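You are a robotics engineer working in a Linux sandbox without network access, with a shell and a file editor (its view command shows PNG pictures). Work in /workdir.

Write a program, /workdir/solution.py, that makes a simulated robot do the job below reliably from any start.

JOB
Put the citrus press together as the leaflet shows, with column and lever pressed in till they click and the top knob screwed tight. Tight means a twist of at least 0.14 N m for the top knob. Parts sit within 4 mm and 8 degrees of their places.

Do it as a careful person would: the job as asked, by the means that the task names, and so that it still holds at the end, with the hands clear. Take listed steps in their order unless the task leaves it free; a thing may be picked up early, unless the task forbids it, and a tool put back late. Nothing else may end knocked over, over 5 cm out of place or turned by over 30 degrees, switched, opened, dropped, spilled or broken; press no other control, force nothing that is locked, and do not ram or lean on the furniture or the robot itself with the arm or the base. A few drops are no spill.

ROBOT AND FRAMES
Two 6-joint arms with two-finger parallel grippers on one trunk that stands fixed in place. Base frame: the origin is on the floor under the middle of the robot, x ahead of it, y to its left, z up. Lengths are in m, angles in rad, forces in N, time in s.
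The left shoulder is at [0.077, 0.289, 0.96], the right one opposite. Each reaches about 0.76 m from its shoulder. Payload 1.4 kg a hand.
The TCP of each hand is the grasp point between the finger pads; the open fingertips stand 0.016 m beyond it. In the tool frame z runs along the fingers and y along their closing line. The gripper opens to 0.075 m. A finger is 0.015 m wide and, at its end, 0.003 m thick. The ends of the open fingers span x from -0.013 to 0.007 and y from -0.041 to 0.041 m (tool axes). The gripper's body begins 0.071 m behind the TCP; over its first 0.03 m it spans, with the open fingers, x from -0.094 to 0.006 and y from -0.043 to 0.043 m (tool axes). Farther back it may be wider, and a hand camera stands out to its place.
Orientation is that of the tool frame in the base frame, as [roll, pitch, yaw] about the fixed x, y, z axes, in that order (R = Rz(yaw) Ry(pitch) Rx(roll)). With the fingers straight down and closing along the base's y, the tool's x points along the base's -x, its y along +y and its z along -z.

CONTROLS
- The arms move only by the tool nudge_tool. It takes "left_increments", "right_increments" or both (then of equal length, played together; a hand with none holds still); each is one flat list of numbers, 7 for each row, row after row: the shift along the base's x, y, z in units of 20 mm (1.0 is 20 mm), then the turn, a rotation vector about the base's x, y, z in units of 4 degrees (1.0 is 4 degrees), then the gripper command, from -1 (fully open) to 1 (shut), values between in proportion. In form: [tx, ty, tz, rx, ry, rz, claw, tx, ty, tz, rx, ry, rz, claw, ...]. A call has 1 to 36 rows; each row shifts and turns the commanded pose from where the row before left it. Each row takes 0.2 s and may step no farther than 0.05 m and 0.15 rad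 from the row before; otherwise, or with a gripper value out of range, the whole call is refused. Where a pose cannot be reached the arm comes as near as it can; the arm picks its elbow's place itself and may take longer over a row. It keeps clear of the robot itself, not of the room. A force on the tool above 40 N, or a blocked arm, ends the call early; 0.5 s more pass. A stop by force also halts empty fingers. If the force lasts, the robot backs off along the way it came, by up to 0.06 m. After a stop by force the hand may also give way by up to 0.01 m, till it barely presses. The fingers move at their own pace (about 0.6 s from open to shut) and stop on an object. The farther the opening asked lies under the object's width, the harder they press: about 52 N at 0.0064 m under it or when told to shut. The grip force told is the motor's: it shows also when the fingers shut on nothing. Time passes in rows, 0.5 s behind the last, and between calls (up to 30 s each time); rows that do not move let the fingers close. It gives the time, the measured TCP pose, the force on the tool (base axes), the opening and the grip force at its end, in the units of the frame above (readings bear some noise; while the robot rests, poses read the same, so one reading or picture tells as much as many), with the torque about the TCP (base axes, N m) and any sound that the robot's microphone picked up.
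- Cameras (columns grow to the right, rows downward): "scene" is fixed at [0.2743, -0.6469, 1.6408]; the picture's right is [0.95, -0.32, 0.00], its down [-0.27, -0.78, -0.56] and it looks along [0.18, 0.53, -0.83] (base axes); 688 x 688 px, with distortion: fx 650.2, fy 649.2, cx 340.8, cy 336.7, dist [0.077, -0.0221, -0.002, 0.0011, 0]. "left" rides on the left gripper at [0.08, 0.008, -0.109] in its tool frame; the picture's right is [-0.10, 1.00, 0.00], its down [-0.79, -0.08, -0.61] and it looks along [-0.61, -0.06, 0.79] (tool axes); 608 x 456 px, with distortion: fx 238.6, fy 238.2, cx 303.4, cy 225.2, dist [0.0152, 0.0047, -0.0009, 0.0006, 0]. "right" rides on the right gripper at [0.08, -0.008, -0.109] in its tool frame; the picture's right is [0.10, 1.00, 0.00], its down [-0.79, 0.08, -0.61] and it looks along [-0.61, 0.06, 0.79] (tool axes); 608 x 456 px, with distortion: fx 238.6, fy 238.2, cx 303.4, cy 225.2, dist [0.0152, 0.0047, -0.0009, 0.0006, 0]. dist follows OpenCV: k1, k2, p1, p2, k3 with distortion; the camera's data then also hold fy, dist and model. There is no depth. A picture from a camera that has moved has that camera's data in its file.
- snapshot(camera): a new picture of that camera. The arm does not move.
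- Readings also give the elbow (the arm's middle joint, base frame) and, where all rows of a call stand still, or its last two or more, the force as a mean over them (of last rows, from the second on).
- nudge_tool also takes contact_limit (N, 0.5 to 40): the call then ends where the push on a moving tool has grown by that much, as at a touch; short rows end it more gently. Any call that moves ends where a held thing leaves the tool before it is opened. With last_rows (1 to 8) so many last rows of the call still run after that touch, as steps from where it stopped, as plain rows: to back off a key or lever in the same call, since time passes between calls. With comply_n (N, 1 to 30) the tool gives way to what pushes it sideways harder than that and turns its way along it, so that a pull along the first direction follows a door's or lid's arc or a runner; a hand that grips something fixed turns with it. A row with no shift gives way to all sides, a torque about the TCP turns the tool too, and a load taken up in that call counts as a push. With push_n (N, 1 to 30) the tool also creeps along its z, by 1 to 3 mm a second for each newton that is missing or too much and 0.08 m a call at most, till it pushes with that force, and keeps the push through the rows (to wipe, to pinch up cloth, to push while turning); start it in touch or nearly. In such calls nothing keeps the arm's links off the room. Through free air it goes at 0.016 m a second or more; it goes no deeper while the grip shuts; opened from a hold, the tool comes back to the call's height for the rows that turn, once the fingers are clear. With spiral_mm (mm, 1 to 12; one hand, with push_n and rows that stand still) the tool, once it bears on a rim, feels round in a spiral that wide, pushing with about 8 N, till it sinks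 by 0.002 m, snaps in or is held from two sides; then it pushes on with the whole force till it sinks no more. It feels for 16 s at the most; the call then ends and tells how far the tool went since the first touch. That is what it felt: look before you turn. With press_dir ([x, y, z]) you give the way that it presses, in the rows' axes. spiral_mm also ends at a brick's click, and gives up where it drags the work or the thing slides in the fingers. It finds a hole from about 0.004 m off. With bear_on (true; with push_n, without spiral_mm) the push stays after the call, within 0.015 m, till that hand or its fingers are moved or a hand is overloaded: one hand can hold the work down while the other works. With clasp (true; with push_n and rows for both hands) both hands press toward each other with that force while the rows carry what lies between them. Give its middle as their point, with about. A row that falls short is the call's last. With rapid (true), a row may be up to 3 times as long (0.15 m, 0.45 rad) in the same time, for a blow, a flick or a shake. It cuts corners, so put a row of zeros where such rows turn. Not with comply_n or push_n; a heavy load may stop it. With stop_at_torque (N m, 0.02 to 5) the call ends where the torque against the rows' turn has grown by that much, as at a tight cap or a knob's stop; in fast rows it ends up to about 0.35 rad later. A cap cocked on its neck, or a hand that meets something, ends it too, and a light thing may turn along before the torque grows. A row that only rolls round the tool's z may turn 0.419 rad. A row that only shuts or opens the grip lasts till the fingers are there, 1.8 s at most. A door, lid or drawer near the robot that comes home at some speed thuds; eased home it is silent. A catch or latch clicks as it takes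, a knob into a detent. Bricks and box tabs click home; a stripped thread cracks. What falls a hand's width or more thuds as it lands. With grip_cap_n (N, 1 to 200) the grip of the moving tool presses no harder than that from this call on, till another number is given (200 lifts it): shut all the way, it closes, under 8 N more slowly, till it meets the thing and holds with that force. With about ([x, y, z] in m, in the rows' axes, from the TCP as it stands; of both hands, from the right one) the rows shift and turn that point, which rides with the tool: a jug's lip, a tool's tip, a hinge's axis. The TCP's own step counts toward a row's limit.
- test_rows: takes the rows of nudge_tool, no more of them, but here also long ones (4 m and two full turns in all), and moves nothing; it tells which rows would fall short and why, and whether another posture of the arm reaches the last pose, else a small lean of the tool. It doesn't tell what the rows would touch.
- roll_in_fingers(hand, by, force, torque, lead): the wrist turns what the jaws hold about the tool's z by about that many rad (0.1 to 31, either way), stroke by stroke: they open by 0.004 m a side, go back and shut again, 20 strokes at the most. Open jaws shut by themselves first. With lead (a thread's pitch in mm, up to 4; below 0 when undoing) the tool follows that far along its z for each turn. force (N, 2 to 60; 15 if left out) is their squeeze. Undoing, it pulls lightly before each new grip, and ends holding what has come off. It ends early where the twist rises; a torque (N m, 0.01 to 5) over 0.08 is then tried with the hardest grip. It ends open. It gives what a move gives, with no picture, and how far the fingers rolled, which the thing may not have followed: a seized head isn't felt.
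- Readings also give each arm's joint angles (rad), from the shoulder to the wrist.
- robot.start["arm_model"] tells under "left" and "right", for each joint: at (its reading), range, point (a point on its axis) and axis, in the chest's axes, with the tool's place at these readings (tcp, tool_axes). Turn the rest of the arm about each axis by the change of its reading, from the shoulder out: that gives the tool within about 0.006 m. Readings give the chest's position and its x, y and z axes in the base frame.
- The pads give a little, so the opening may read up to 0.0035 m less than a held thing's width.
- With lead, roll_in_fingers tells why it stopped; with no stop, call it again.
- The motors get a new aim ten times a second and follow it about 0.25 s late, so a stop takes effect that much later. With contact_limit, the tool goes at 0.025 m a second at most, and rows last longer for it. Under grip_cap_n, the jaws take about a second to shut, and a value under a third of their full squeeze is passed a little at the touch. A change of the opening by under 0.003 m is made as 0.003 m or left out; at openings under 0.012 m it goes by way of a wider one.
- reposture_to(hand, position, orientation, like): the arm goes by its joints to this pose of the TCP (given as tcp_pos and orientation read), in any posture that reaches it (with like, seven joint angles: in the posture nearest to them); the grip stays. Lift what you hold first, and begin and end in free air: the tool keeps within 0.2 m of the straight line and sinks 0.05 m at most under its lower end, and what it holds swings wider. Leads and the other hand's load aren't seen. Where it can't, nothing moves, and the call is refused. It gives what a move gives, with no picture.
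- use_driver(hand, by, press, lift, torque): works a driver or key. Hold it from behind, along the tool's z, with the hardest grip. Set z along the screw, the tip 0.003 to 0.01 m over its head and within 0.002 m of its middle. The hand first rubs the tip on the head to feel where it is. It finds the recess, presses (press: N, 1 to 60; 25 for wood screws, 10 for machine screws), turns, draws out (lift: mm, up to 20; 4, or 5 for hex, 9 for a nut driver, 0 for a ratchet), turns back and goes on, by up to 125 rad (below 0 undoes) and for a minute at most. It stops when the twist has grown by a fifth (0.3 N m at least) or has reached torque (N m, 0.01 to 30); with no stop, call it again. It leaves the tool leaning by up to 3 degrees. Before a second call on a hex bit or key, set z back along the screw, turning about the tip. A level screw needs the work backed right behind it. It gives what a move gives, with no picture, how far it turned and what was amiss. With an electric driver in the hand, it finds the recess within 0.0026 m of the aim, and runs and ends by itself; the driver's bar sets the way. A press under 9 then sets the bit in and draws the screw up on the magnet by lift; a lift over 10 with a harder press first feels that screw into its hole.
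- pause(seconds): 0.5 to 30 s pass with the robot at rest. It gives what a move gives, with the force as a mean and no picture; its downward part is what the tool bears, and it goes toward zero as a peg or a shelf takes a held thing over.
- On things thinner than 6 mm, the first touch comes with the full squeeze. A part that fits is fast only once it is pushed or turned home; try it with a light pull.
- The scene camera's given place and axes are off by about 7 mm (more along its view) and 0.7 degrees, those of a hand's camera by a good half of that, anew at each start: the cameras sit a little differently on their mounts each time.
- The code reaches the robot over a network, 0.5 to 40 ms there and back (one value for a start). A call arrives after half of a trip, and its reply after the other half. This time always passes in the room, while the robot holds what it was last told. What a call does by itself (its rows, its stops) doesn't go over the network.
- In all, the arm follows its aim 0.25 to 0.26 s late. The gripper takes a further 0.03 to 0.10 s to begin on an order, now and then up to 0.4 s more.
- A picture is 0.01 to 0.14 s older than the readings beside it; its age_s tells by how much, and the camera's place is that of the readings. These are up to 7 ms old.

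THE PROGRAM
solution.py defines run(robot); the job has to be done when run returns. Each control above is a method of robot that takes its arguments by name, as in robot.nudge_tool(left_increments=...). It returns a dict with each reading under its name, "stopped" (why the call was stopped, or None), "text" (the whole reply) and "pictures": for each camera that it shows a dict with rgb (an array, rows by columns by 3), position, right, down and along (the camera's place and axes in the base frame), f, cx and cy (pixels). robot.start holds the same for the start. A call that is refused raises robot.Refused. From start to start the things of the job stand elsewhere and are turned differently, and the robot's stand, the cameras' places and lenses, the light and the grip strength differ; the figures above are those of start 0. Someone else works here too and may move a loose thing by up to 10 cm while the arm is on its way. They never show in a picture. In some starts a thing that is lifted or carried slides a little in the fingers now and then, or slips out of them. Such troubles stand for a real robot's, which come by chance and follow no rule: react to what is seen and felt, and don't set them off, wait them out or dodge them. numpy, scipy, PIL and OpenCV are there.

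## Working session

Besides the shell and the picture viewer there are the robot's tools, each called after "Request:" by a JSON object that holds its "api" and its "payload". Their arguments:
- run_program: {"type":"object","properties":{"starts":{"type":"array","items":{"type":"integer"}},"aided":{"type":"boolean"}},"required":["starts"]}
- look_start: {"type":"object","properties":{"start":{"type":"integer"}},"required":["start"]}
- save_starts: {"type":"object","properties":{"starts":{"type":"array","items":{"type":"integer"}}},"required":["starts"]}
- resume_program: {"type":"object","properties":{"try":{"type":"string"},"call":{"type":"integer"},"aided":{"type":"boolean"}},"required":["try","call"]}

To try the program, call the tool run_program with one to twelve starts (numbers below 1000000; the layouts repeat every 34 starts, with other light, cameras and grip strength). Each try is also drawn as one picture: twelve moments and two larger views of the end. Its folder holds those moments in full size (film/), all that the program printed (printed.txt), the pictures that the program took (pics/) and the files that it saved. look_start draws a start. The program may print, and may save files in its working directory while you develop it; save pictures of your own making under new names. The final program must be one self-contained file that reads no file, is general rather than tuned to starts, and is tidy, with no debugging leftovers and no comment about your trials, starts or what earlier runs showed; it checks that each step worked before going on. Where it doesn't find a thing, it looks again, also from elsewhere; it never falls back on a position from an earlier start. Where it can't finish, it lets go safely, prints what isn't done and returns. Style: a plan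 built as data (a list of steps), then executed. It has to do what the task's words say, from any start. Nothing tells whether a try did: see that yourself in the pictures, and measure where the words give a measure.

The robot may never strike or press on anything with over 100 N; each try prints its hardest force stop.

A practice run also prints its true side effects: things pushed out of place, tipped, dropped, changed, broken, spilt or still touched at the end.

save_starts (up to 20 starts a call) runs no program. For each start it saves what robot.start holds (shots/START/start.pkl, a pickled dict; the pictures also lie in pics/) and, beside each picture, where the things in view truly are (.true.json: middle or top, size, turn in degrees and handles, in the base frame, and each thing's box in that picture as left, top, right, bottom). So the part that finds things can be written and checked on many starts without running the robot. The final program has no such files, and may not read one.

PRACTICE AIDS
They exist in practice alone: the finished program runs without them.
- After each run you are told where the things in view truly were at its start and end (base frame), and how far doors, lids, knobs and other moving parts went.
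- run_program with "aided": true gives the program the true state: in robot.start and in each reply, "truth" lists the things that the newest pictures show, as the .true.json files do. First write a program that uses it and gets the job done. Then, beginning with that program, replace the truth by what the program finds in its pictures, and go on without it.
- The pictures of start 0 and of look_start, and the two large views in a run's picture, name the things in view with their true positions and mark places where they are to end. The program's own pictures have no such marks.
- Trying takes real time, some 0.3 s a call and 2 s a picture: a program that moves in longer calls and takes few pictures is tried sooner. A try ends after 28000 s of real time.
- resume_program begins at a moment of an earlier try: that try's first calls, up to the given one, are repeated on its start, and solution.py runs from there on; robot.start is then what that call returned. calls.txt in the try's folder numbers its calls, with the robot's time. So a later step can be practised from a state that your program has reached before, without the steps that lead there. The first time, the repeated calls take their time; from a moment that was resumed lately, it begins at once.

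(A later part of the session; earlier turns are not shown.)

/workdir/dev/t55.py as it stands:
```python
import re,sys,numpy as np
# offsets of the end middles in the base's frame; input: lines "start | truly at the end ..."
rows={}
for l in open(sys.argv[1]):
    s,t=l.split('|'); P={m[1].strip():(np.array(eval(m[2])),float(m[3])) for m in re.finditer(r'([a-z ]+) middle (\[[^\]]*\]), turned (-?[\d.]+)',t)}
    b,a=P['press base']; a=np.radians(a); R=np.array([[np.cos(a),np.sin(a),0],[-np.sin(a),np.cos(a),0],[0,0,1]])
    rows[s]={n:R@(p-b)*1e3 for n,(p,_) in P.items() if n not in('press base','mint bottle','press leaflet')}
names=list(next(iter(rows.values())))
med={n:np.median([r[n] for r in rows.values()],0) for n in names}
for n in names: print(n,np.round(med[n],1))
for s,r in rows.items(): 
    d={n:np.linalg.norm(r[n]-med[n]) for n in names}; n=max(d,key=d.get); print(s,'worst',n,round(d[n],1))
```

Request:
{"api": "run_program", "payload": {"starts": [1049,1053,1055,1056,1057,1059,1075,1079]}}

```text
start 1049: the program ran to its end; ended at 1294 s after 784 calls; force stops 0; side effects: none; picture: runs/068_start1049/film.png
truly, at the start (base frame, m): press base middle [0.626, -0.039, 0.762], turned -109.0 degrees; juice cup middle [0.477, -0.303, 0.766], turned -53.0 degrees; square spacer middle [0.392, 0.097, 0.76], turned -41.0 degrees; ring arm middle [0.543, 0.205, 0.753], turned -151.0 degrees; juice funnel middle [0.427, -0.187, 0.761], turned 119.0 degrees; strainer cone middle [0.463, -0.412, 0.76], turned 111.0 degrees; return spring middle [0.439, -0.048, 0.764], turned 38.0 degrees; press head middle [0.544, -0.556, 0.762], turned -52.0 degrees; rubber buffer middle [0.661, 0.149, 0.748], turned 143.0 degrees; square column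 middle [0.442, 0.171, 0.75], turned 89.0 degrees; top knob middle [0.566, -0.29, 0.752], turned -2.0 degrees; press lever middle [0.692, -0.404, 0.751], turned 154.0 degrees
truly, at the end (base frame, m): press base middle [0.603, -0.048, 0.762], turned -108.0 degrees; juice cup middle [0.578, -0.039, 0.784], turned -25.0 degrees; square spacer middle [0.655, -0.065, 0.805], turned -109.0 degrees; ring arm middle [0.607, -0.047, 0.837], turned -110.0 degrees; juice funnel middle [0.581, -0.037, 0.837], turned 125.0 degrees; strainer cone middle [0.581, -0.037, 0.866], turned 112.0 degrees; return spring middle [0.656, -0.065, 0.876], turned -5.0 degrees; press head middle [0.609, -0.057, 0.922], turned -110.0 degrees; rubber buffer middle [0.655, -0.065, 0.953], turned -110.0 degrees; square column middle [0.655, -0.065, 0.866], turned -20.0 degrees; top knob middle [0.655, -0.065, 0.974], turned 19.0 degrees; press lever middle [0.641, -0.101, 0.983], turned 62.0 degrees
lever: out of reach

start 1053: the program ran to its end; ended at 1161 s after 615 calls; force stops 0; side effects: none; picture: runs/068_start1053/film.png
truly, at the start (base frame, m): press base middle [0.527, -0.156, 0.762], turned 159.0 degrees; juice cup middle [0.376, -0.121, 0.766], turned -25.0 degrees; square spacer middle [0.353, -0.045, 0.76], turned -176.0 degrees; ring arm middle [0.473, 0.139, 0.753], turned 112.0 degrees; juice funnel middle [0.341, -0.239, 0.761], turned -15.0 degrees; strainer cone middle [0.266, -0.406, 0.76], turned 13.0 degrees; return spring middle [0.643, 0.268, 0.764], turned -177.0 degrees; press head middle [0.428, -0.401, 0.762], turned -8.0 degrees; rubber buffer middle [0.393, 0.267, 0.748], turned 126.0 degrees; square column middle [0.275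, 0.19, 0.75], turned 83.0 degrees; top knob middle [0.284, -0.068, 0.752], turned 31.0 degrees; press lever middle [0.601, -0.377, 0.751], turned 170.0 degrees
truly, at the end (base frame, m): press base middle [0.527, -0.156, 0.762], turned 159.0 degrees; juice cup middle [0.537, -0.133, 0.784], turned -22.0 degrees; square spacer middle [0.508, -0.208, 0.805], turned 157.0 degrees; ring arm middle [0.528, -0.161, 0.837], turned 157.0 degrees; juice funnel middle [0.538, -0.135, 0.837], turned 23.0 degrees; strainer cone middle [0.539, -0.134, 0.866], turned 126.0 degrees; return spring middle [0.508, -0.208, 0.876], turned 105.0 degrees; press head middle [0.52, -0.162, 0.922], turned 157.0 degrees; rubber buffer middle [0.508, -0.207, 0.954], turned 157.0 degrees; square column middle [0.508, -0.208, 0.866], turned 67.0 degrees; top knob middle [0.508, -0.208, 0.974], turned -22.0 degrees; press lever middle [0.473, -0.191, 0.983], turned 27.0 degrees
column: stopped in row 9 (left hand): the held thing left the tool; the commanded pose is now the measured one

start 1055: the program ran to its end; ended at 1144 s after 587 calls; force stops 0; side effects: none; picture: runs/068_start1055/film.png
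truly, at the start (base frame, m): press base middle [0.412, -0.069, 0.762], turned 2.0 degrees; juice cup middle [0.652, -0.002, 0.766], turned 102.0 degrees; square spacer middle [0.361, 0.208, 0.76], turned 15.0 degrees; ring arm middle [0.561, 0.137, 0.753], turned 171.0 degrees; juice funnel middle [0.567, -0.133, 0.761], turned -9.0 degrees; strainer cone middle [0.453, -0.304, 0.76], turned -3.0 degrees; return spring middle [0.568, -0.22, 0.764], turned -113.0 degrees; press head middle [0.52, -0.45, 0.762], turned -82.0 degrees; rubber buffer middle [0.677, -0.074, 0.748], turned -27.0 degrees; square column middle [0.426, 0.162, 0.75], turned 92.0 degrees; top knob middle [0.518, 0.013, 0.752], turned -178.0 degrees; press lever middle [0.687, -0.344, 0.751], turned 168.0 degrees
truly, at the end (base frame, m): press base middle [0.412, -0.069, 0.762], turned 2.0 degrees; juice cup middle [0.412, -0.094, 0.784], turned 104.0 degrees; square spacer middle [0.409, -0.014, 0.805], turned 94.0 degrees; ring arm middle [0.413, -0.065, 0.837], turned 4.0 degrees; juice funnel middle [0.414, -0.094, 0.837], turned -13.0 degrees; strainer cone middle [0.413, -0.095, 0.866], turned 89.0 degrees; return spring middle [0.409, -0.014, 0.876], turned -114.0 degrees; press head middle [0.42, -0.06, 0.922], turned 4.0 degrees; rubber buffer middle [0.409, -0.014, 0.953], turned -86.0 degrees; square column middle [0.41, -0.014, 0.866], turned 4.0 degrees; top knob middle [0.41, -0.014, 0.974], turned -174.0 degrees; press lever middle [0.447, -0.013, 0.984], turned 102.0 degrees

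start 1056: the program ran to its end; ended at 1168 s after 624 calls; force stops 0; side effects: none; picture: runs/068_start1056/film.png
truly, at the start (base frame, m): press base middle [0.505, -0.116, 0.762], turned -87.0 degrees; juice cup middle [0.307, -0.147, 0.766], turned 140.0 degrees; square spacer middle [0.438, 0.102, 0.76], turned 88.0 degrees; ring arm middle [0.481, 0.191, 0.753], turned -103.0 degrees; juice funnel middle [0.545, -0.262, 0.761], turned 118.0 degrees; strainer cone middle [0.379, -0.256, 0.76], turned -50.0 degrees; return spring middle [0.632, 0.025, 0.764], turned -124.0 degrees; press head middle [0.443, -0.448, 0.762], turned 154.0 degrees; rubber buffer middle [0.405, 0.009, 0.748], turned -28.0 degrees; square column middle [0.314, 0.033, 0.75], turned 99.0 degrees; top knob middle [0.66, -0.213, 0.752], turned -11.0 degrees; press lever middle [0.599, -0.461, 0.751], turned -173.0 degrees
truly, at the end (base frame, m): press base middle [0.505, -0.116, 0.762], turned -87.0 degrees; juice cup middle [0.479, -0.118, 0.784], turned 168.0 degrees; square spacer middle [0.56, -0.113, 0.805], turned 93.0 degrees; ring arm middle [0.509, -0.116, 0.837], turned -87.0 degrees; juice funnel middle [0.479, -0.117, 0.837], turned 159.0 degrees; strainer cone middle [0.478, -0.118, 0.866], turned -77.0 degrees; return spring middle [0.56, -0.114, 0.877], turned -131.0 degrees; press head middle [0.514, -0.123, 0.922], turned -87.0 degrees; rubber buffer middle [0.56, -0.113, 0.954], turned -87.0 degrees; square column middle [0.56, -0.113, 0.866], turned 3.0 degrees; top knob middle [0.56, -0.113, 0.974], turned -22.0 degrees; press lever middle [0.56, -0.152, 0.983], turned 93.0 degrees
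strainer: the strainer is not on its seat
lever: the lever is not on its seat

start 1057: the program ran to its end; ended at 1236 s after 665 calls; force stops 0; side effects: none; picture: runs/068_start1057/film.png
truly, at the start (base frame, m): press base middle [0.432, -0.039, 0.762], turned -79.0 degrees; juice cup middle [0.432, -0.218, 0.766], turned 128.0 degrees; square spacer middle [0.46, 0.1, 0.76], turned -71.0 degrees; ring arm middle [0.384, 0.249, 0.753], turned 176.0 degrees; juice funnel middle [0.257, -0.044, 0.761], turned 10.0 degrees; strainer cone middle [0.542, -0.185, 0.76], turned 159.0 degrees; return spring middle [0.619, 0.085, 0.764], turned 47.0 degrees; press head middle [0.413, -0.349, 0.762], turned 12.0 degrees; rubber buffer middle [0.537, 0.166, 0.748], turned -112.0 degrees; square column middle [0.272, 0.222, 0.75], turned 104.0 degrees; top knob middle [0.249, -0.24, 0.752], turned 52.0 degrees; press lever middle [0.538, -0.326, 0.751], turned -166.0 degrees
truly, at the end (base frame, m): press base middle [0.432, -0.039, 0.762], turned -78.0 degrees; juice cup middle [0.406, -0.045, 0.784], turned 154.0 degrees; square spacer middle [0.486, -0.028, 0.805], turned -78.0 degrees; ring arm middle [0.436, -0.039, 0.837], turned -78.0 degrees; juice funnel middle [0.407, -0.045, 0.836], turned -15.0 degrees; strainer cone middle [0.407, -0.045, 0.865], turned 160.0 degrees; return spring middle [0.485, -0.028, 0.877], turned -10.0 degrees; press head middle [0.442, -0.045, 0.922], turned -78.0 degrees; rubber buffer middle [0.486, -0.028, 0.954], turned -168.0 degrees; square column middle [0.486, -0.029, 0.866], turned -78.0 degrees; top knob middle [0.486, -0.029, 0.974], turned 66.0 degrees; press lever middle [0.492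, -0.067, 0.983], turned 170.0 degrees
lever: the lever is not on its seat

start 1059: the program ran to its end; ended at 1038 s after 535 calls; force stops 0; side effects: none; picture: runs/068_start1059/film.png
truly, at the start (base frame, m): press base middle [0.468, -0.055, 0.762], turned -166.0 degrees; juice cup middle [0.38, -0.224, 0.766], turned -89.0 degrees; square spacer middle [0.289, 0.039, 0.76], turned -162.0 degrees; ring arm middle [0.356, 0.163, 0.753], turned -11.0 degrees; juice funnel middle [0.26, -0.231, 0.761], turned -78.0 degrees; strainer cone middle [0.264, -0.378, 0.76], turned -172.0 degrees; return spring middle [0.32, -0.149, 0.764], turned -88.0 degrees; press head middle [0.394, -0.343, 0.762], turned -173.0 degrees; rubber buffer middle [0.395, 0.311, 0.748], turned 52.0 degrees; square column middle [0.219, 0.172, 0.75], turned 90.0 degrees; top knob middle [0.584, -0.481, 0.752], turned -135.0 degrees; press lever middle [0.518, -0.322, 0.751], turned 170.0 degrees; press leaflet middle [0.704, -0.07, 0.873], turned -90.0 degrees
truly, at the end (base frame, m): press base middle [0.468, -0.055, 0.762], turned -166.0 degrees; juice cup middle [0.462, -0.032, 0.784], turned -73.0 degrees; square spacer middle [0.481, -0.109, 0.805], turned -166.0 degrees; ring arm middle [0.469, -0.059, 0.837], turned -166.0 degrees; juice funnel middle [0.461, -0.032, 0.837], turned -52.0 degrees; strainer cone middle [0.461, -0.032, 0.866], turned -24.0 degrees; return spring middle [0.481, -0.109, 0.876], turned -103.0 degrees; press head middle [0.463, -0.065, 0.922], turned -166.0 degrees; rubber buffer middle [0.481, -0.108, 0.954], turned 15.0 degrees; square column middle [0.481, -0.108, 0.866], turned -76.0 degrees; top knob middle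 [0.481, -0.108, 0.974], turned -105.0 degrees; press lever middle [0.443, -0.117, 0.983], turned 23.0 degrees
funnel: the funnel is not where it was

start 1075: the program ran to its end; ended at 1423 s after 713 calls; force stops 0; side effects: none; picture: runs/068_start1075/film.png
truly, at the start (base frame, m): press base middle [0.528, -0.254, 0.762], turned -76.0 degrees; juice cup middle [0.733, -0.537, 0.766], turned -31.0 degrees; square spacer middle [0.706, -0.242, 0.76], turned 149.0 degrees; ring arm middle [0.521, 0.086, 0.753], turned -138.0 degrees; juice funnel middle [0.363, -0.438, 0.761], turned 69.0 degrees; strainer cone middle [0.364, -0.575, 0.76], turned 77.0 degrees; return spring middle [0.43, -0.094, 0.764], turned 57.0 degrees; press head middle [0.504, -0.499, 0.762], turned 81.0 degrees; rubber buffer middle [0.668, 0.089, 0.748], turned -57.0 degrees; square column middle [0.392, 0.073, 0.75], turned 94.0 degrees; top knob middle [0.701, -0.352, 0.752], turned -169.0 degrees; press lever middle [0.627, -0.533, 0.751], turned -167.0 degrees
truly, at the end (base frame, m): press base middle [0.528, -0.254, 0.762], turned -76.0 degrees; juice cup middle [0.503, -0.259, 0.784], turned -27.0 degrees; square spacer middle [0.581, -0.24, 0.805], turned -166.0 degrees; ring arm middle [0.532, -0.253, 0.837], turned -76.0 degrees; juice funnel middle [0.502, -0.261, 0.837], turned 89.0 degrees; strainer cone middle [0.502, -0.261, 0.866], turned 135.0 degrees; return spring middle [0.581, -0.241, 0.876], turned 45.0 degrees; press head middle [0.538, -0.26, 0.922], turned -76.0 degrees; rubber buffer middle [0.581, -0.241, 0.954], turned -76.0 degrees; square column middle [0.581, -0.241, 0.866], turned -76.0 degrees; top knob middle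 [0.581, -0.241, 0.974], turned -165.0 degrees; press lever middle [0.589, -0.279, 0.983], turned 3.0 degrees
cup: out of reach
cup: out of reach
head: the head slipped out of the fingers

start 1079: the program ran to its end; ended at 992 s after 517 calls; force stops 0; side effects: none; picture: runs/068_start1079/film.png
truly, at the start (base frame, m): press base middle [0.405, -0.028, 0.762], turned -78.0 degrees; juice cup middle [0.235, 0.02, 0.766], turned 165.0 degrees; square spacer middle [0.566, -0.063, 0.76], turned -66.0 degrees; ring arm middle [0.506, 0.358, 0.753], turned 123.0 degrees; juice funnel middle [0.28, -0.265, 0.761], turned -168.0 degrees; strainer cone middle [0.269, -0.381, 0.76], turned 10.0 degrees; return spring middle [0.414, -0.189, 0.764], turned 95.0 degrees; press head middle [0.402, -0.337, 0.762], turned 1.0 degrees; rubber buffer middle [0.494, 0.144, 0.748], turned 64.0 degrees; square column middle [0.277, 0.251, 0.75], turned 111.0 degrees; top knob middle [0.377, 0.134, 0.752], turned 46.0 degrees; press lever middle [0.557, -0.3, 0.751], turned -167.0 degrees
truly, at the end (base frame, m): press base middle [0.405, -0.028, 0.762], turned -78.0 degrees; juice cup middle [0.38, -0.032, 0.784], turned 128.0 degrees; square spacer middle [0.459, -0.017, 0.805], turned -78.0 degrees; ring arm middle [0.409, -0.028, 0.837], turned -78.0 degrees; juice funnel middle [0.38, -0.034, 0.837], turned -115.0 degrees; strainer cone middle [0.38, -0.034, 0.866], turned -23.0 degrees; return spring middle [0.459, -0.017, 0.876], turned 88.0 degrees; press head middle [0.415, -0.034, 0.922], turned -78.0 degrees; rubber buffer middle [0.459, -0.017, 0.954], turned 102.0 degrees; square column middle [0.459, -0.017, 0.866], turned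 -78.0 degrees; top knob middle [0.459, -0.017, 0.974], turned -2.0 degrees; press lever middle [0.466, -0.055, 0.983], turned 20.0 degrees
```

```bash
cd /workdir; cat > /tmp/e68.txt <<'E'
1049| press base middle [0.603, -0.048, 0.762], turned -108.0 degrees; juice cup middle [0.578, -0.039, 0.784], turned -25.0 degrees; square spacer middle [0.655, -0.065, 0.805], turned -109.0 degrees; ring arm middle [0.607, -0.047, 0.837], turned -110.0 degrees; juice funnel middle [0.581, -0.037, 0.837], turned 125.0 degrees; strainer cone middle [0.581, -0.037, 0.866], turned 112.0 degrees; return spring middle [0.656, -0.065, 0.876], turned -5.0 degrees; press head middle [0.609, -0.057, 0.922], turned -110.0 degrees; rubber buffer middle [0.655, -0.065, 0.953], turned -110.0 degrees; square column middle [0.655, -0.065, 0.866], turned -20.0 degrees; top knob middle [0.655, -0.065, 0.974], turned 19.0 degrees; press lever middle [0.641, -0.101, 0.983], turned 62.0 degrees
1053| press base middle [0.527, -0.156, 0.762], turned 159.0 degrees; juice cup middle [0.537, -0.133, 0.784], turned -22.0 degrees; square spacer middle [0.508, -0.208, 0.805], turned 157.0 degrees; ring arm middle [0.528, -0.161, 0.837], turned 157.0 degrees; juice funnel middle [0.538, -0.135, 0.837], turned 23.0 degrees; strainer cone middle [0.539, -0.134, 0.866], turned 126.0 degrees; return spring middle [0.508, -0.208, 0.876], turned 105.0 degrees; press head middle [0.52, -0.162, 0.922], turned 157.0 degrees; rubber buffer middle [0.508, -0.207, 0.954], turned 157.0 degrees; square column middle [0.508, -0.208, 0.866], turned 67.0 degrees; top knob middle [0.508, -0.208, 0.974], turned -22.0 degrees; press lever middle [0.473, -0.191, 0.983], turned 27.0 degrees
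1055| press base middle [0.412, -0.069, 0.762], turned 2.0 degrees; juice cup middle [0.412, -0.094, 0.784], turned 104.0 degrees; square spacer middle [0.409, -0.014, 0.805], turned 94.0 degrees; ring arm middle [0.413, -0.065, 0.837], turned 4.0 degrees; juice funnel middle [0.414, -0.094, 0.837], turned -13.0 degrees; strainer cone middle [0.413, -0.095, 0.866], turned 89.0 degrees; return spring middle [0.409, -0.014, 0.876], turned -114.0 degrees; press head middle [0.42, -0.06, 0.922], turned 4.0 degrees; rubber buffer middle [0.409, -0.014, 0.953], turned -86.0 degrees; square column middle [0.41, -0.014, 0.866], turned 4.0 degrees; top knob middle [0.41, -0.014, 0.974], turned -174.0 degrees; press lever middle [0.447, -0.013, 0.984], turned 102.0 degrees
1056| press base middle [0.505, -0.116, 0.762], turned -87.0 degrees; juice cup middle [0.479, -0.118, 0.784], turned 168.0 degrees; square spacer middle [0.56, -0.113, 0.805], turned 93.0 degrees; ring arm middle [0.509, -0.116, 0.837], turned -87.0 degrees; juice funnel middle [0.479, -0.117, 0.837], turned 159.0 degrees; strainer cone middle [0.478, -0.118, 0.866], turned -77.0 degrees; return spring middle [0.56, -0.114, 0.877], turned -131.0 degrees; press head middle [0.514, -0.123, 0.922], turned -87.0 degrees; rubber buffer middle [0.56, -0.113, 0.954], turned -87.0 degrees; square column middle [0.56, -0.113, 0.866], turned 3.0 degrees; top knob middle [0.56, -0.113, 0.974], turned -22.0 degrees; press lever middle [0.56, -0.152, 0.983], turned 93.0 degrees
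1057| press base middle [0.432, -0.039, 0.762], turned -78.0 degrees; juice cup middle [0.406, -0.045, 0.784], turned 154.0 degrees; square spacer middle [0.486, -0.028, 0.805], turned -78.0 degrees; ring arm middle [0.436, -0.039, 0.837], turned -78.0 degrees; juice funnel middle [0.407, -0.045, 0.836], turned -15.0 degrees; strainer cone middle [0.407, -0.045, 0.865], turned 160.0 degrees; return spring middle [0.485, -0.028, 0.877], turned -10.0 degrees; press head middle [0.442, -0.045, 0.922], turned -78.0 degrees; rubber buffer middle [0.486, -0.028, 0.954], turned -168.0 degrees; square column middle [0.486, -0.029, 0.866], turned -78.0 degrees; top knob middle [0.486, -0.029, 0.974], turned 66.0 degrees; press lever middle [0.492, -0.067, 0.983], turned 170.0 degrees
1059| press base middle [0.468, -0.055, 0.762], turned -166.0 degrees; juice cup middle [0.462, -0.032, 0.784], turned -73.0 degrees; square spacer middle [0.481, -0.109, 0.805], turned -166.0 degrees; ring arm middle [0.469, -0.059, 0.837], turned -166.0 degrees; juice funnel middle [0.461, -0.032, 0.837], turned -52.0 degrees; strainer cone middle [0.461, -0.032, 0.866], turned -24.0 degrees; return spring middle [0.481, -0.109, 0.876], turned -103.0 degrees; press head middle [0.463, -0.065, 0.922], turned -166.0 degrees; rubber buffer middle [0.481, -0.108, 0.954], turned 15.0 degrees; square column middle [0.481, -0.108, 0.866], turned -76.0 degrees; top knob middle [0.481, -0.108, 0.974], turned -105.0 degrees; press lever middle [0.443, -0.117, 0.983], turned 23.0 degrees
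1075| press base middle [0.528, -0.254, 0.762], turned -76.0 degrees; juice cup middle [0.503, -0.259, 0.784], turned -27.0 degrees; square spacer middle [0.581, -0.24, 0.805], turned -166.0 degrees; ring arm middle [0.532, -0.253, 0.837], turned -76.0 degrees; juice funnel middle [0.502, -0.261, 0.837], turned 89.0 degrees; strainer cone middle [0.502, -0.261, 0.866], turned 135.0 degrees; return spring middle [0.581, -0.241, 0.876], turned 45.0 degrees; press head middle [0.538, -0.26, 0.922], turned -76.0 degrees; rubber buffer middle [0.581, -0.241, 0.954], turned -76.0 degrees; square column middle [0.581, -0.241, 0.866], turned -76.0 degrees; top knob middle [0.581, -0.241, 0.974], turned -165.0 degrees; press lever middle [0.589, -0.279, 0.983], turned 3.0 degrees
1079| press base middle [0.405, -0.028, 0.762], turned -78.0 degrees; juice cup middle [0.38, -0.032, 0.784], turned 128.0 degrees; square spacer middle [0.459, -0.017, 0.805], turned -78.0 degrees; ring arm middle [0.409, -0.028, 0.837], turned -78.0 degrees; juice funnel middle [0.38, -0.034, 0.837], turned -115.0 degrees; strainer cone middle [0.38, -0.034, 0.866], turned -23.0 degrees; return spring middle [0.459, -0.017, 0.876], turned 88.0 degrees; press head middle [0.415, -0.034, 0.922], turned -78.0 degrees; rubber buffer middle [0.459, -0.017, 0.954], turned 102.0 degrees; square column middle [0.459, -0.017, 0.866], turned -78.0 degrees; top knob middle [0.459, -0.017, 0.974], turned -2.0 degrees; press lever middle [0.466, -0.055, 0.983], turned 20.0 degrees
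E
python dev/t55.py /tmp/e68.txt | tail -8; python - <<'E'
import cv2,numpy as np,glob
for s in (1056,1057):
    d=f'/workdir/runs/068_start{s}'
    pics=sorted(glob.glob(d+'/pics/*.png'))[-24:]
    print(s,[p.split('/')[-1][:-4] for p in pics])
E
```

```text
1049 worst strainer cone 4.4
1053 worst strainer cone 4.0
1055 worst press lever 2.8
1056 worst juice cup 1.6
1057 worst juice cup 1.9
1059 worst juice cup 2.0
1075 worst juice funnel 1.5
1079 worst press lever 1.0
1056 ['566_right', '569_right', '577_scene', '580_right', '584_right', '591_right', '593_right', '595_right', '597_left', '610_left', '611_right', '617_scene', '619_left', '622_right', '625_right', '626_scene', '630_right', '632_right', '639_right', '641_right', '643_right', '645_left', '661_left', '662_right']
1057 ['637_left', '638_right', '643_scene', '645_left', '648_right', '650_right', '652_scene', '654_left', '656_left', '658_left', '660_left', '663_right', '665_right', '668_right', '670_right', '671_scene', '674_right', '676_right', '680_right', '682_right', '684_right', '686_left', '703_left', '704_right']
```

```bash
cd /workdir; python - <<'E'
import cv2,numpy as np,glob
ims=[]
for s,n in ((1056,'595_right 597_left 610_left 611_right 617_scene 632_right'),(1057,'637_left 638_right 643_scene 648_right 652_scene 676_right')):
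    for x in n.split():
        im=cv2.imread(f'runs/068_start{s}/pics/{x}.png')
        if 'scene' in x: im=im[150:550,100:633]
        ims.append(cv2.putText(cv2.resize(im,(532,399)),f'{s} {x}',(5,20),0,0.7,(0,255,0),2))
cv2.imwrite('v/a.png',np.vstack([np.hstack(ims[i:i+3]) for i in range(0,12,3)]))
E
ls runs/068_start1057/pics | grep png | tail -36 | head -14 | tr '\n' ' '
```

```text
576_right.png 581_right.png 591_scene.png 594_right.png 596_right.png 601_right.png 603_right.png 605_right.png 607_left.png 618_right.png 619_left.png 621_left.png 637_left.png 638_right.png 
```

View /workdir/v/a.png

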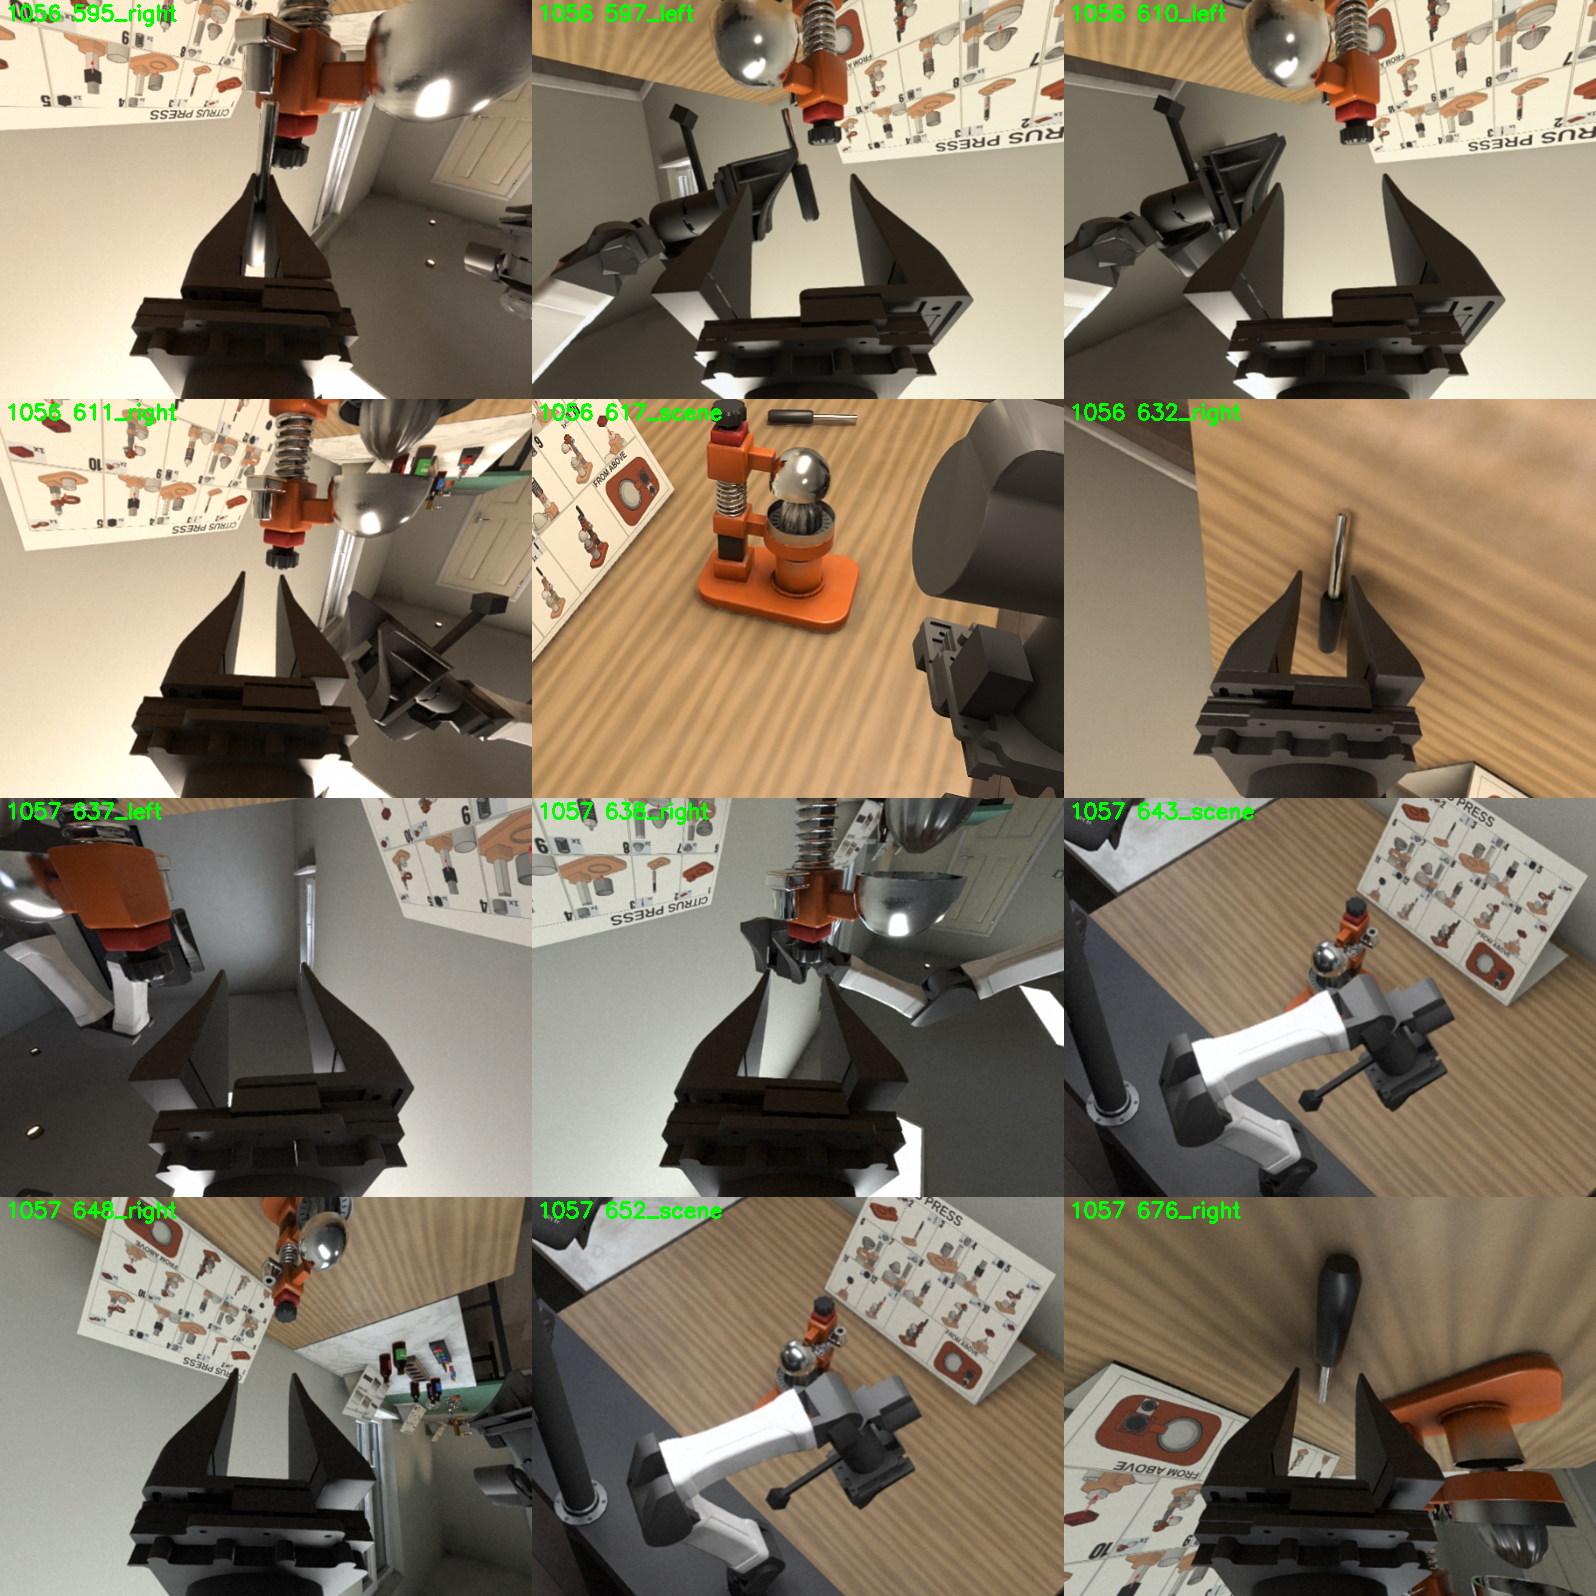

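```bash
cd /workdir; cat dev/hook.py; cat dev/lg dev/sm; grep -l "not on its seat" runs/0[456]*/printed.txt | while read f; do echo $f $(grep "not on its seat" $f | sed 's/:.*//' | tr '\n' ','); done; ls -d runs/0[456]*_start* | wc -l
```

```text
# ======================= DEV HOOKS
import pickle, os, time, hashlib
np.set_printoptions(precision=1,suppress=True,linewidth=200)
_NAME={'press base':'base','ring arm':'ring arm','press head':'head','square spacer':'spacer','rubber buffer':'buffer','juice cup':'cup','juice funnel':'funnel','strainer cone':'strainer','top knob':'knob','return spring':'spring','square column':'column','press lever':'lever','press leaflet':'leaflet'}
_CEN={'base':(0,-55,22.5),'ring arm':(0,-51,13.5),'head':(7,-47.5,22.5),'column':(0,0,108),'lever':(0,0,71),'leaflet':(0,0,132.5)}
def _truepose(t):
    n=_NAME[t['name']]; c=np.array(_CEN.get(n,(0,0,t['size'][2]*500)))*MM; R=rot_z(t['yaw']*DEG)
    if n=='column': R=R@rot_y(-np.pi/2)
    if n=='lever': R=R@rot_x(-np.pi/2)
    ctr=np.array(t['centre'])
    if n not in('column','lever') and abs(t['foot_top_z'][0]-0.74)<0.0006: ctr[2]=0.74+c[2]
    return shift(*ctr)@R@shift(*-c)
_LOG=open('log.txt','w'); _T0=time.time(); _RIG=[]; _TRUTH={}; _N=[0]
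def log(*a): print('%6.1f'%(_RIG[0].reply['t'] if _RIG else 0),*a,file=_LOG,flush=True)
def tw(A,B): t=twist_between(A,B); return np.r_[t[:3]*1e3,t[3:]/DEG]
try:
    for _n,_g in pickle.load(open(_GRASPS,'rb')).items(): PARTS[_n].__dict__['grasps']=_g
except Exception as e: print('no grasp cache',e)
class _Robot:
    def __init__(s,r): s.r=r; s.start=r.start; s.Refused=r.Refused; s.keep(r.start)
    def keep(s,r):
        for t in r.get('truth') or []:
            if t['name'] in _NAME: _TRUTH[_NAME[t['name']]]=t
    def __getattr__(s,k):
        def f(**a):
            r=getattr(s.r,k)(**a); s.keep(r); _N[0]+=1
            odd={k:v for k,v in r.items() if v and not any(x in k for x in('tcp_pos','orientation','wrist_force','moment','opening','grasp_force','joint','elbow','chest','mean force','pictures','truth')) and k not in('t','text','stops so far') and not k.startswith('stopped in')}
            if odd and k!='snapshot': log('  REPLY',_N[0],odd)
            return r
        return f
_vi=View.__init__
def _v(s,c,p): _vi(s,c,p); s.rgb=np.asarray(p['rgb'],np.uint8)
View.__init__=_v
import resource
_init=Rig.__init__
def _i(s,robot): _init(s,_Robot(robot)); _RIG[:]=[s]
Rig.__init__=_i
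_study=Rig.study; os.makedirs('o',exist_ok=True)
def _s(s,view,first=(),**k):
    if k: return _study(s,view,first,**k)
    import copy
    pickle.dump((view.camera,view.rgb.astype(np.uint8),view.focal,view.middle,view.lens,view.told,s.belief.__dict__|{'arms':{h:a.__dict__ for h,a in s.belief.arms.items()}},{h:s.opening(h) for h in HANDS},dict(_TRUTH)),open(f'o/{_N[0]:04d}_{view.camera}.pkl','wb'))
    F=_study(s,view,first); view.pose=s.belief.pose(view.camera+' camera')
    im=cv2.resize(view.rgb[...,::-1].astype(np.uint8),None,fx=2,fy=2,interpolation=cv2.INTER_CUBIC)
    for n,f in F.items():
        if len(f.trace) and n in s.belief.local:
            for p in view.project(carry(s.belief.pose(n),f.trace.points)): cv2.circle(im,tuple(np.round(((p+0.5)*2-0.5)*4).astype(int)),2,(0,255,0) if f.good else (0,0,255),-1,cv2.LINE_AA,2)
    cv2.imwrite(f'o/{_N[0]:04d}_{view.camera}.jpg',im[:560] if view.camera!='scene' else im,[1,88])
    log(' look',_N[0],view.camera,' '.join(f"{n[:3]}{'' if f.good else '!'}:{f.support:.2f}/{f.surprise:.1f}" for n,f in F.items() if f.seen))
    return F
Rig.study=_s
def truth(*names):
    r=_RIG[0]; r.robot.snapshot(camera='scene')
    for n in names: t=_TRUTH[n]; log('  TRUTH',n,t['centre'],t['yaw'],t['tilt'],t['foot_top_z'],{k:v for k,v in t.items() if k not in('name','centre','yaw','tilt','foot_top_z','size')})

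def checkpoint(tag,**more):
    r=_RIG[0]; r.note(r.robot.pause(seconds=0.5))
    d={k:v for k,v in r.__dict__.items() if k not in('robot','reply','belief')}
    b=r.belief.__dict__|{'arms':{h:a.__dict__ for h,a in r.belief.arms.items()}}
    pickle.dump((d,b,_N[0],dict(_TRUTH),more),open(f'cp_{_N[0]}.pkl','wb')); log('CHECKPOINT',tag,_N[0])
def restore(robot,path):
    d,b,_N[0],t,more=pickle.load(open(path,'rb')); _TRUTH.update(t)
    r=Rig.__new__(Rig); r.__dict__.update(d); r.robot=_Robot(robot); r.belief=B=Belief(); arms=b.pop('arms'); B.__dict__.update(b)
    for h in HANDS: B.arms[h].__dict__.update(arms[h])
    r.__dict__.setdefault('adrift',{h:False for h in HANDS}); r.__dict__.setdefault('clicks',0); r.note(robot.start); r.__dict__.setdefault('wanted',{h:r.joints(h) for h in HANDS}); _RIG[:]=[r]; return r,more
def wrench(rig,h):
    r=rig.reply; return np.r_[r[h+'_wrist_force'],r[h+'_moment']]
def _tr(s,step,level):
    h=s.hands.held.hand if s.hands.held else None; o=s.off_seat(step)
    log('  z',round(level*1e3),'off',np.r_[o[:3]*1e3,o[3:]/DEG],'F',wrench(s.rig,h)[:3] if h else '','push %.0f'%(9.81*(s.belief.arms[h].mass-s.belief.arms[h].load)) if h else '')
    if _TRUTH and abs(level-step.entry+0.001)<1e-6:
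        s.rig.robot.snapshot(camera='scene'); t=_TRUTH[step.part]; B=_truepose(_TRUTH['base']); c=carry(s.belief.pose(step.part),np.array(_CEN.get(step.part,(0,0,0)))*MM)
        bel=carry(inv(s.belief.pose('base')),c); tru=carry(inv(B),np.array(t['centre'])); log('  TRUE-BEL',B[:3,:3]@(tru-bel)*1e3,'yaw',t['yaw']-_TRUTH['base']['yaw'],'tilt',t['tilt'])
Fitter.trace=_tr
def _wrap(cls,name,fmt):
    f=getattr(cls,name)
    def g(s,*a,**k):
        t=time.process_time(); n=_N[0]; r=f(s,*a,**k); m=fmt(s,r,*a)
        if m is not None: log(name,m,'cpu %.1f calls %d'%(time.process_time()-t,_N[0]-n))
        return r
    setattr(cls,name,g)
def _azt(T):
    out=np.cross(T[:3,1],UP); return round(np.arctan2(out[1],out[0])/DEG),round(np.arctan2(T[:3,2]@unit(out),-T[2,2])/DEG)
_wrap(Ways,'best',lambda s,r,*a:r and f'{s.part.name} {r.hand} skew {r.skew/DEG:.0f} cost {r.cost:.1f} final {r.final} w {r.width*1e3:.0f} at {r.grasp[:3,3]*1e3} pick {_azt(s.lies@r.variant@r.grasp)} place {_azt(r.goal@r.grasp)} {r.goal[:2,3]*1e3}')
_wrap(Hands,'take',lambda s,r,name,leg,*a:f'{name} opening {s.rig.opening(leg.hand)*1e3:.1f} inhand {tw(leg.grasp,inv(s.belief.local[name]@leg.variant))} F {wrench(s.rig,leg.hand)[:3]} dz {tw(s.rig.reading(leg.hand),s.rig.aim[leg.hand])[2]:.1f}')
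_wrap(Rig,'settle',lambda s,r,h,goal,*a:f'{r} {tw(goal,s.tool(h))} bias {s.bias[h]*1e3}')
_wrap(Hands,"watch",lambda s,r,h,target,*w:f'{r} {(s.belief.pose(h+" camera")[:3,3]-target)*1e3}')
_MOV=open('moves.txt','w'); _play=Rig.play
def _p(s,hand,aims,**o):
    n=_N[0]; r=_play(s,hand,aims,**o); q=backward(hand,aims[-1])
    with np.printoptions(precision=3): a=str(s.joints(hand))
    print(n+1,_N[0],hand[0],len(aims),a,'dq',(q-s.joints(hand))*1e3,'F',wrench(s,hand),'op %.1f'%(s.opening(hand)*1e3),(r or '')[:60],file=_MOV,flush=True); return r
Rig.play=_p
_wrap(Finder,'admit',lambda s,r,name,T:f'{name} {carry(T,PARTS[name].mesh.centre)*1e3} up {T[2,:3]}')
_wrap(Finder,'find_among',lambda s,r,name,*a:f'{name} {r}')
_wrap(Finder,'search',lambda s,r,*a:'done' if a or not hasattr(s,'_once') and not setattr(s,'_once',1) else None)
_wrap(Ways,'by_table',lambda s,r,*a:r and f'{s.part.name} {r.hand} cost {r.cost:.1f}')
_co=Fitter.carry_out; _LEFT=[]
def _c(s,action,step):
    n=_N[0]; fit=action is Fitter.fit
    if fit: log('=====',step.part)
    _co(s,action,step)
    if fit: log('DONE',step.part,'off',s.off_seat(step)*[1e3,1e3,1e3,57,57,57])
    if _N[0]>n: checkpoint(action.__name__+' '+step.part,area=s.area,done=len(PLAN)-len(_LEFT)+1,left_at=s.left_at,eyes=s.finder.eyes,clicks_before=s.clicks_before)
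Fitter.carry_out=_c
def run(robot):
    done=0
    if robot.start['t']>1:
        f=open('/workdir/dev/cp').read().split(); rig,more=restore(robot,f'/workdir/runs/{f[0]}/cp_{f[1]}.pkl'); fitter=Fitter(rig)
        fitter.area,done,fitter.finder.eyes,fitter.clicks_before=more['area'],more['done'],more['eyes'],more['clicks_before']
        fitter.finder.met=set(PARTS); fitter.left_at=more.get('left_at',{})
        if len(f)>2:
            import glob
            b=pickle.load(open(glob.glob(f'/workdir/runs/{f[0]}/o/{int(f[2]):04d}_*.pkl')[0],'rb'))[6]; arms=b.pop('arms'); B=rig.belief; B.__dict__.update(b)
            for h in HANDS: B.arms[h].__dict__.update(arms[h])
            rig.note(robot.start); _N[0]=int(f[2])
            for h in HANDS: rig.asked[h]=rig.opening(h); rig.anchor(h)
    else: fitter=Fitter(Rig(robot))
    left=_LEFT; left[:]=PLAN[done:]
    stop=open('/workdir/dev/stop').read().strip() if os.path.exists('/workdir/dev/stop') else ''
    try:
        while left:
            fitter.carry_out(*left[0]); a,st=left.pop(0)
            if a is Fitter.fit and st.part==stop: break
            if stop=='near' and st.part=='lever': break
    except Snag as snag: print(f"Stopped: {snag}. Not mounted: {', '.join(step.part for a,step in left if a is Fitter.fit)}."); log('STOPPED',snag)
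    except Exception:
        import traceback; log(traceback.format_exc()); raise
    fitter.stand_back(); log('END cpu',round(time.process_time()),'wall',round(time.time()-_T0),'calls',_N[0],'MB',resource.getrusage(0).ru_maxrss//1024)
_ws=widest_sweep
def widest_sweep(*a):
    t=time.process_time(); r=_ws(*a); log('sweep',r and (r.hand,_azt(r.grasp),r.grasp[:3,3]*1e3,round(r.first/DEG),round(r.last/DEG)),'cpu %.1f'%(time.process_time()-t)); return r

_find=Finder.find
def _fd(s,names,views,**k):
    if set(names)&s.met:
        pickle.dump(([(v.camera,v.rgb,v.focal,v.middle,v.lens,v.told,v.posture) for v in views],s.belief.__dict__|{'arms':{h:a.__dict__ for h,a in s.belief.arms.items()}},{h:s.rig.opening(h) for h in HANDS},names),open(f'find_{_N[0]}.pkl','wb'))
    return _find(s,names,views,**k)
Finder.find=_fd

_msf=Hands.make_sure_of
def _m(s,name,hand,margin):
    a=s.belief.pose(name); t=s.rig.tool(hand)
    try: _msf(s,name,hand,margin)
    finally: log('sure',name,'part moved',tw(a,s.belief.pose(name)),'tool moved',tw(t,s.rig.tool(hand)),'elbow %.3f'%s.rig.joints(hand)[2],'at',s.belief.pose(name)[:3,3]*1e3)
Hands.make_sure_of=_m
#!/bin/bash
# lg run [from-pattern] [n]: log without the long look lines
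sed -n "/${2:-.}/,\$p" /workdir/runs/$1*/log.txt | sed -E 's/  +/ /g; s/cpu [0-9.]+ //' | awk '/ look /{print substr($0,1,'${W:-0}'); next} {print substr($0,1,170)}' | grep -v '^$' | head -${3:-90}
#!/bin/bash
# sm RUNNUMBER : snags of each start
for d in /workdir/runs/$1_start*; do echo "== $(basename $d) $(grep -E 'END' $d/log.txt | tr -s ' ')"; grep -E "SNAG|DROPPED|STOPPED|Traceback|doubted|REPLY.*(stopped|thud|crack)" $d/log.txt | tr -s ' ' | cut -c1-130; done
runs/041_start51/printed.txt strainer,
runs/044_start19/printed.txt strainer,
runs/044_start24/printed.txt spring,
runs/046_start49/printed.txt column,
runs/054_start547/printed.txt column,
runs/058_start1016/printed.txt strainer,
runs/062_start1034/printed.txt knob,
runs/066_start1043/printed.txt knob,
runs/066_start1047/printed.txt spring,
runs/068_start1056/printed.txt strainer,lever,
runs/068_start1057/printed.txt lever,
115
```

```bash
cd /workdir; python - <<'E'
import cv2,numpy as np,glob
ims=[]
for s,n in ((1056,'591_right 593_right 595_right 597_left'),(1057,'601_right 603_right 605_right 607_left 618_right 619_left 621_left')):
    for x in n.split():
        im=cv2.imread(f'runs/068_start{s}/pics/{x}.png')
        im=im[0:300,154:454] if 'right' in x else im[0:400,60:460]
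        ims.append(cv2.putText(cv2.resize(im,(450,450),interpolation=cv2.INTER_CUBIC),f'{s} {x}',(5,20),0,0.7,(0,255,0),2))
ims.append(ims[0]*0)
cv2.imwrite('v/a.png',np.vstack([np.hstack(ims[i:i+4]) for i in range(0,12,4)]))
E
```

```text
(no output)
```

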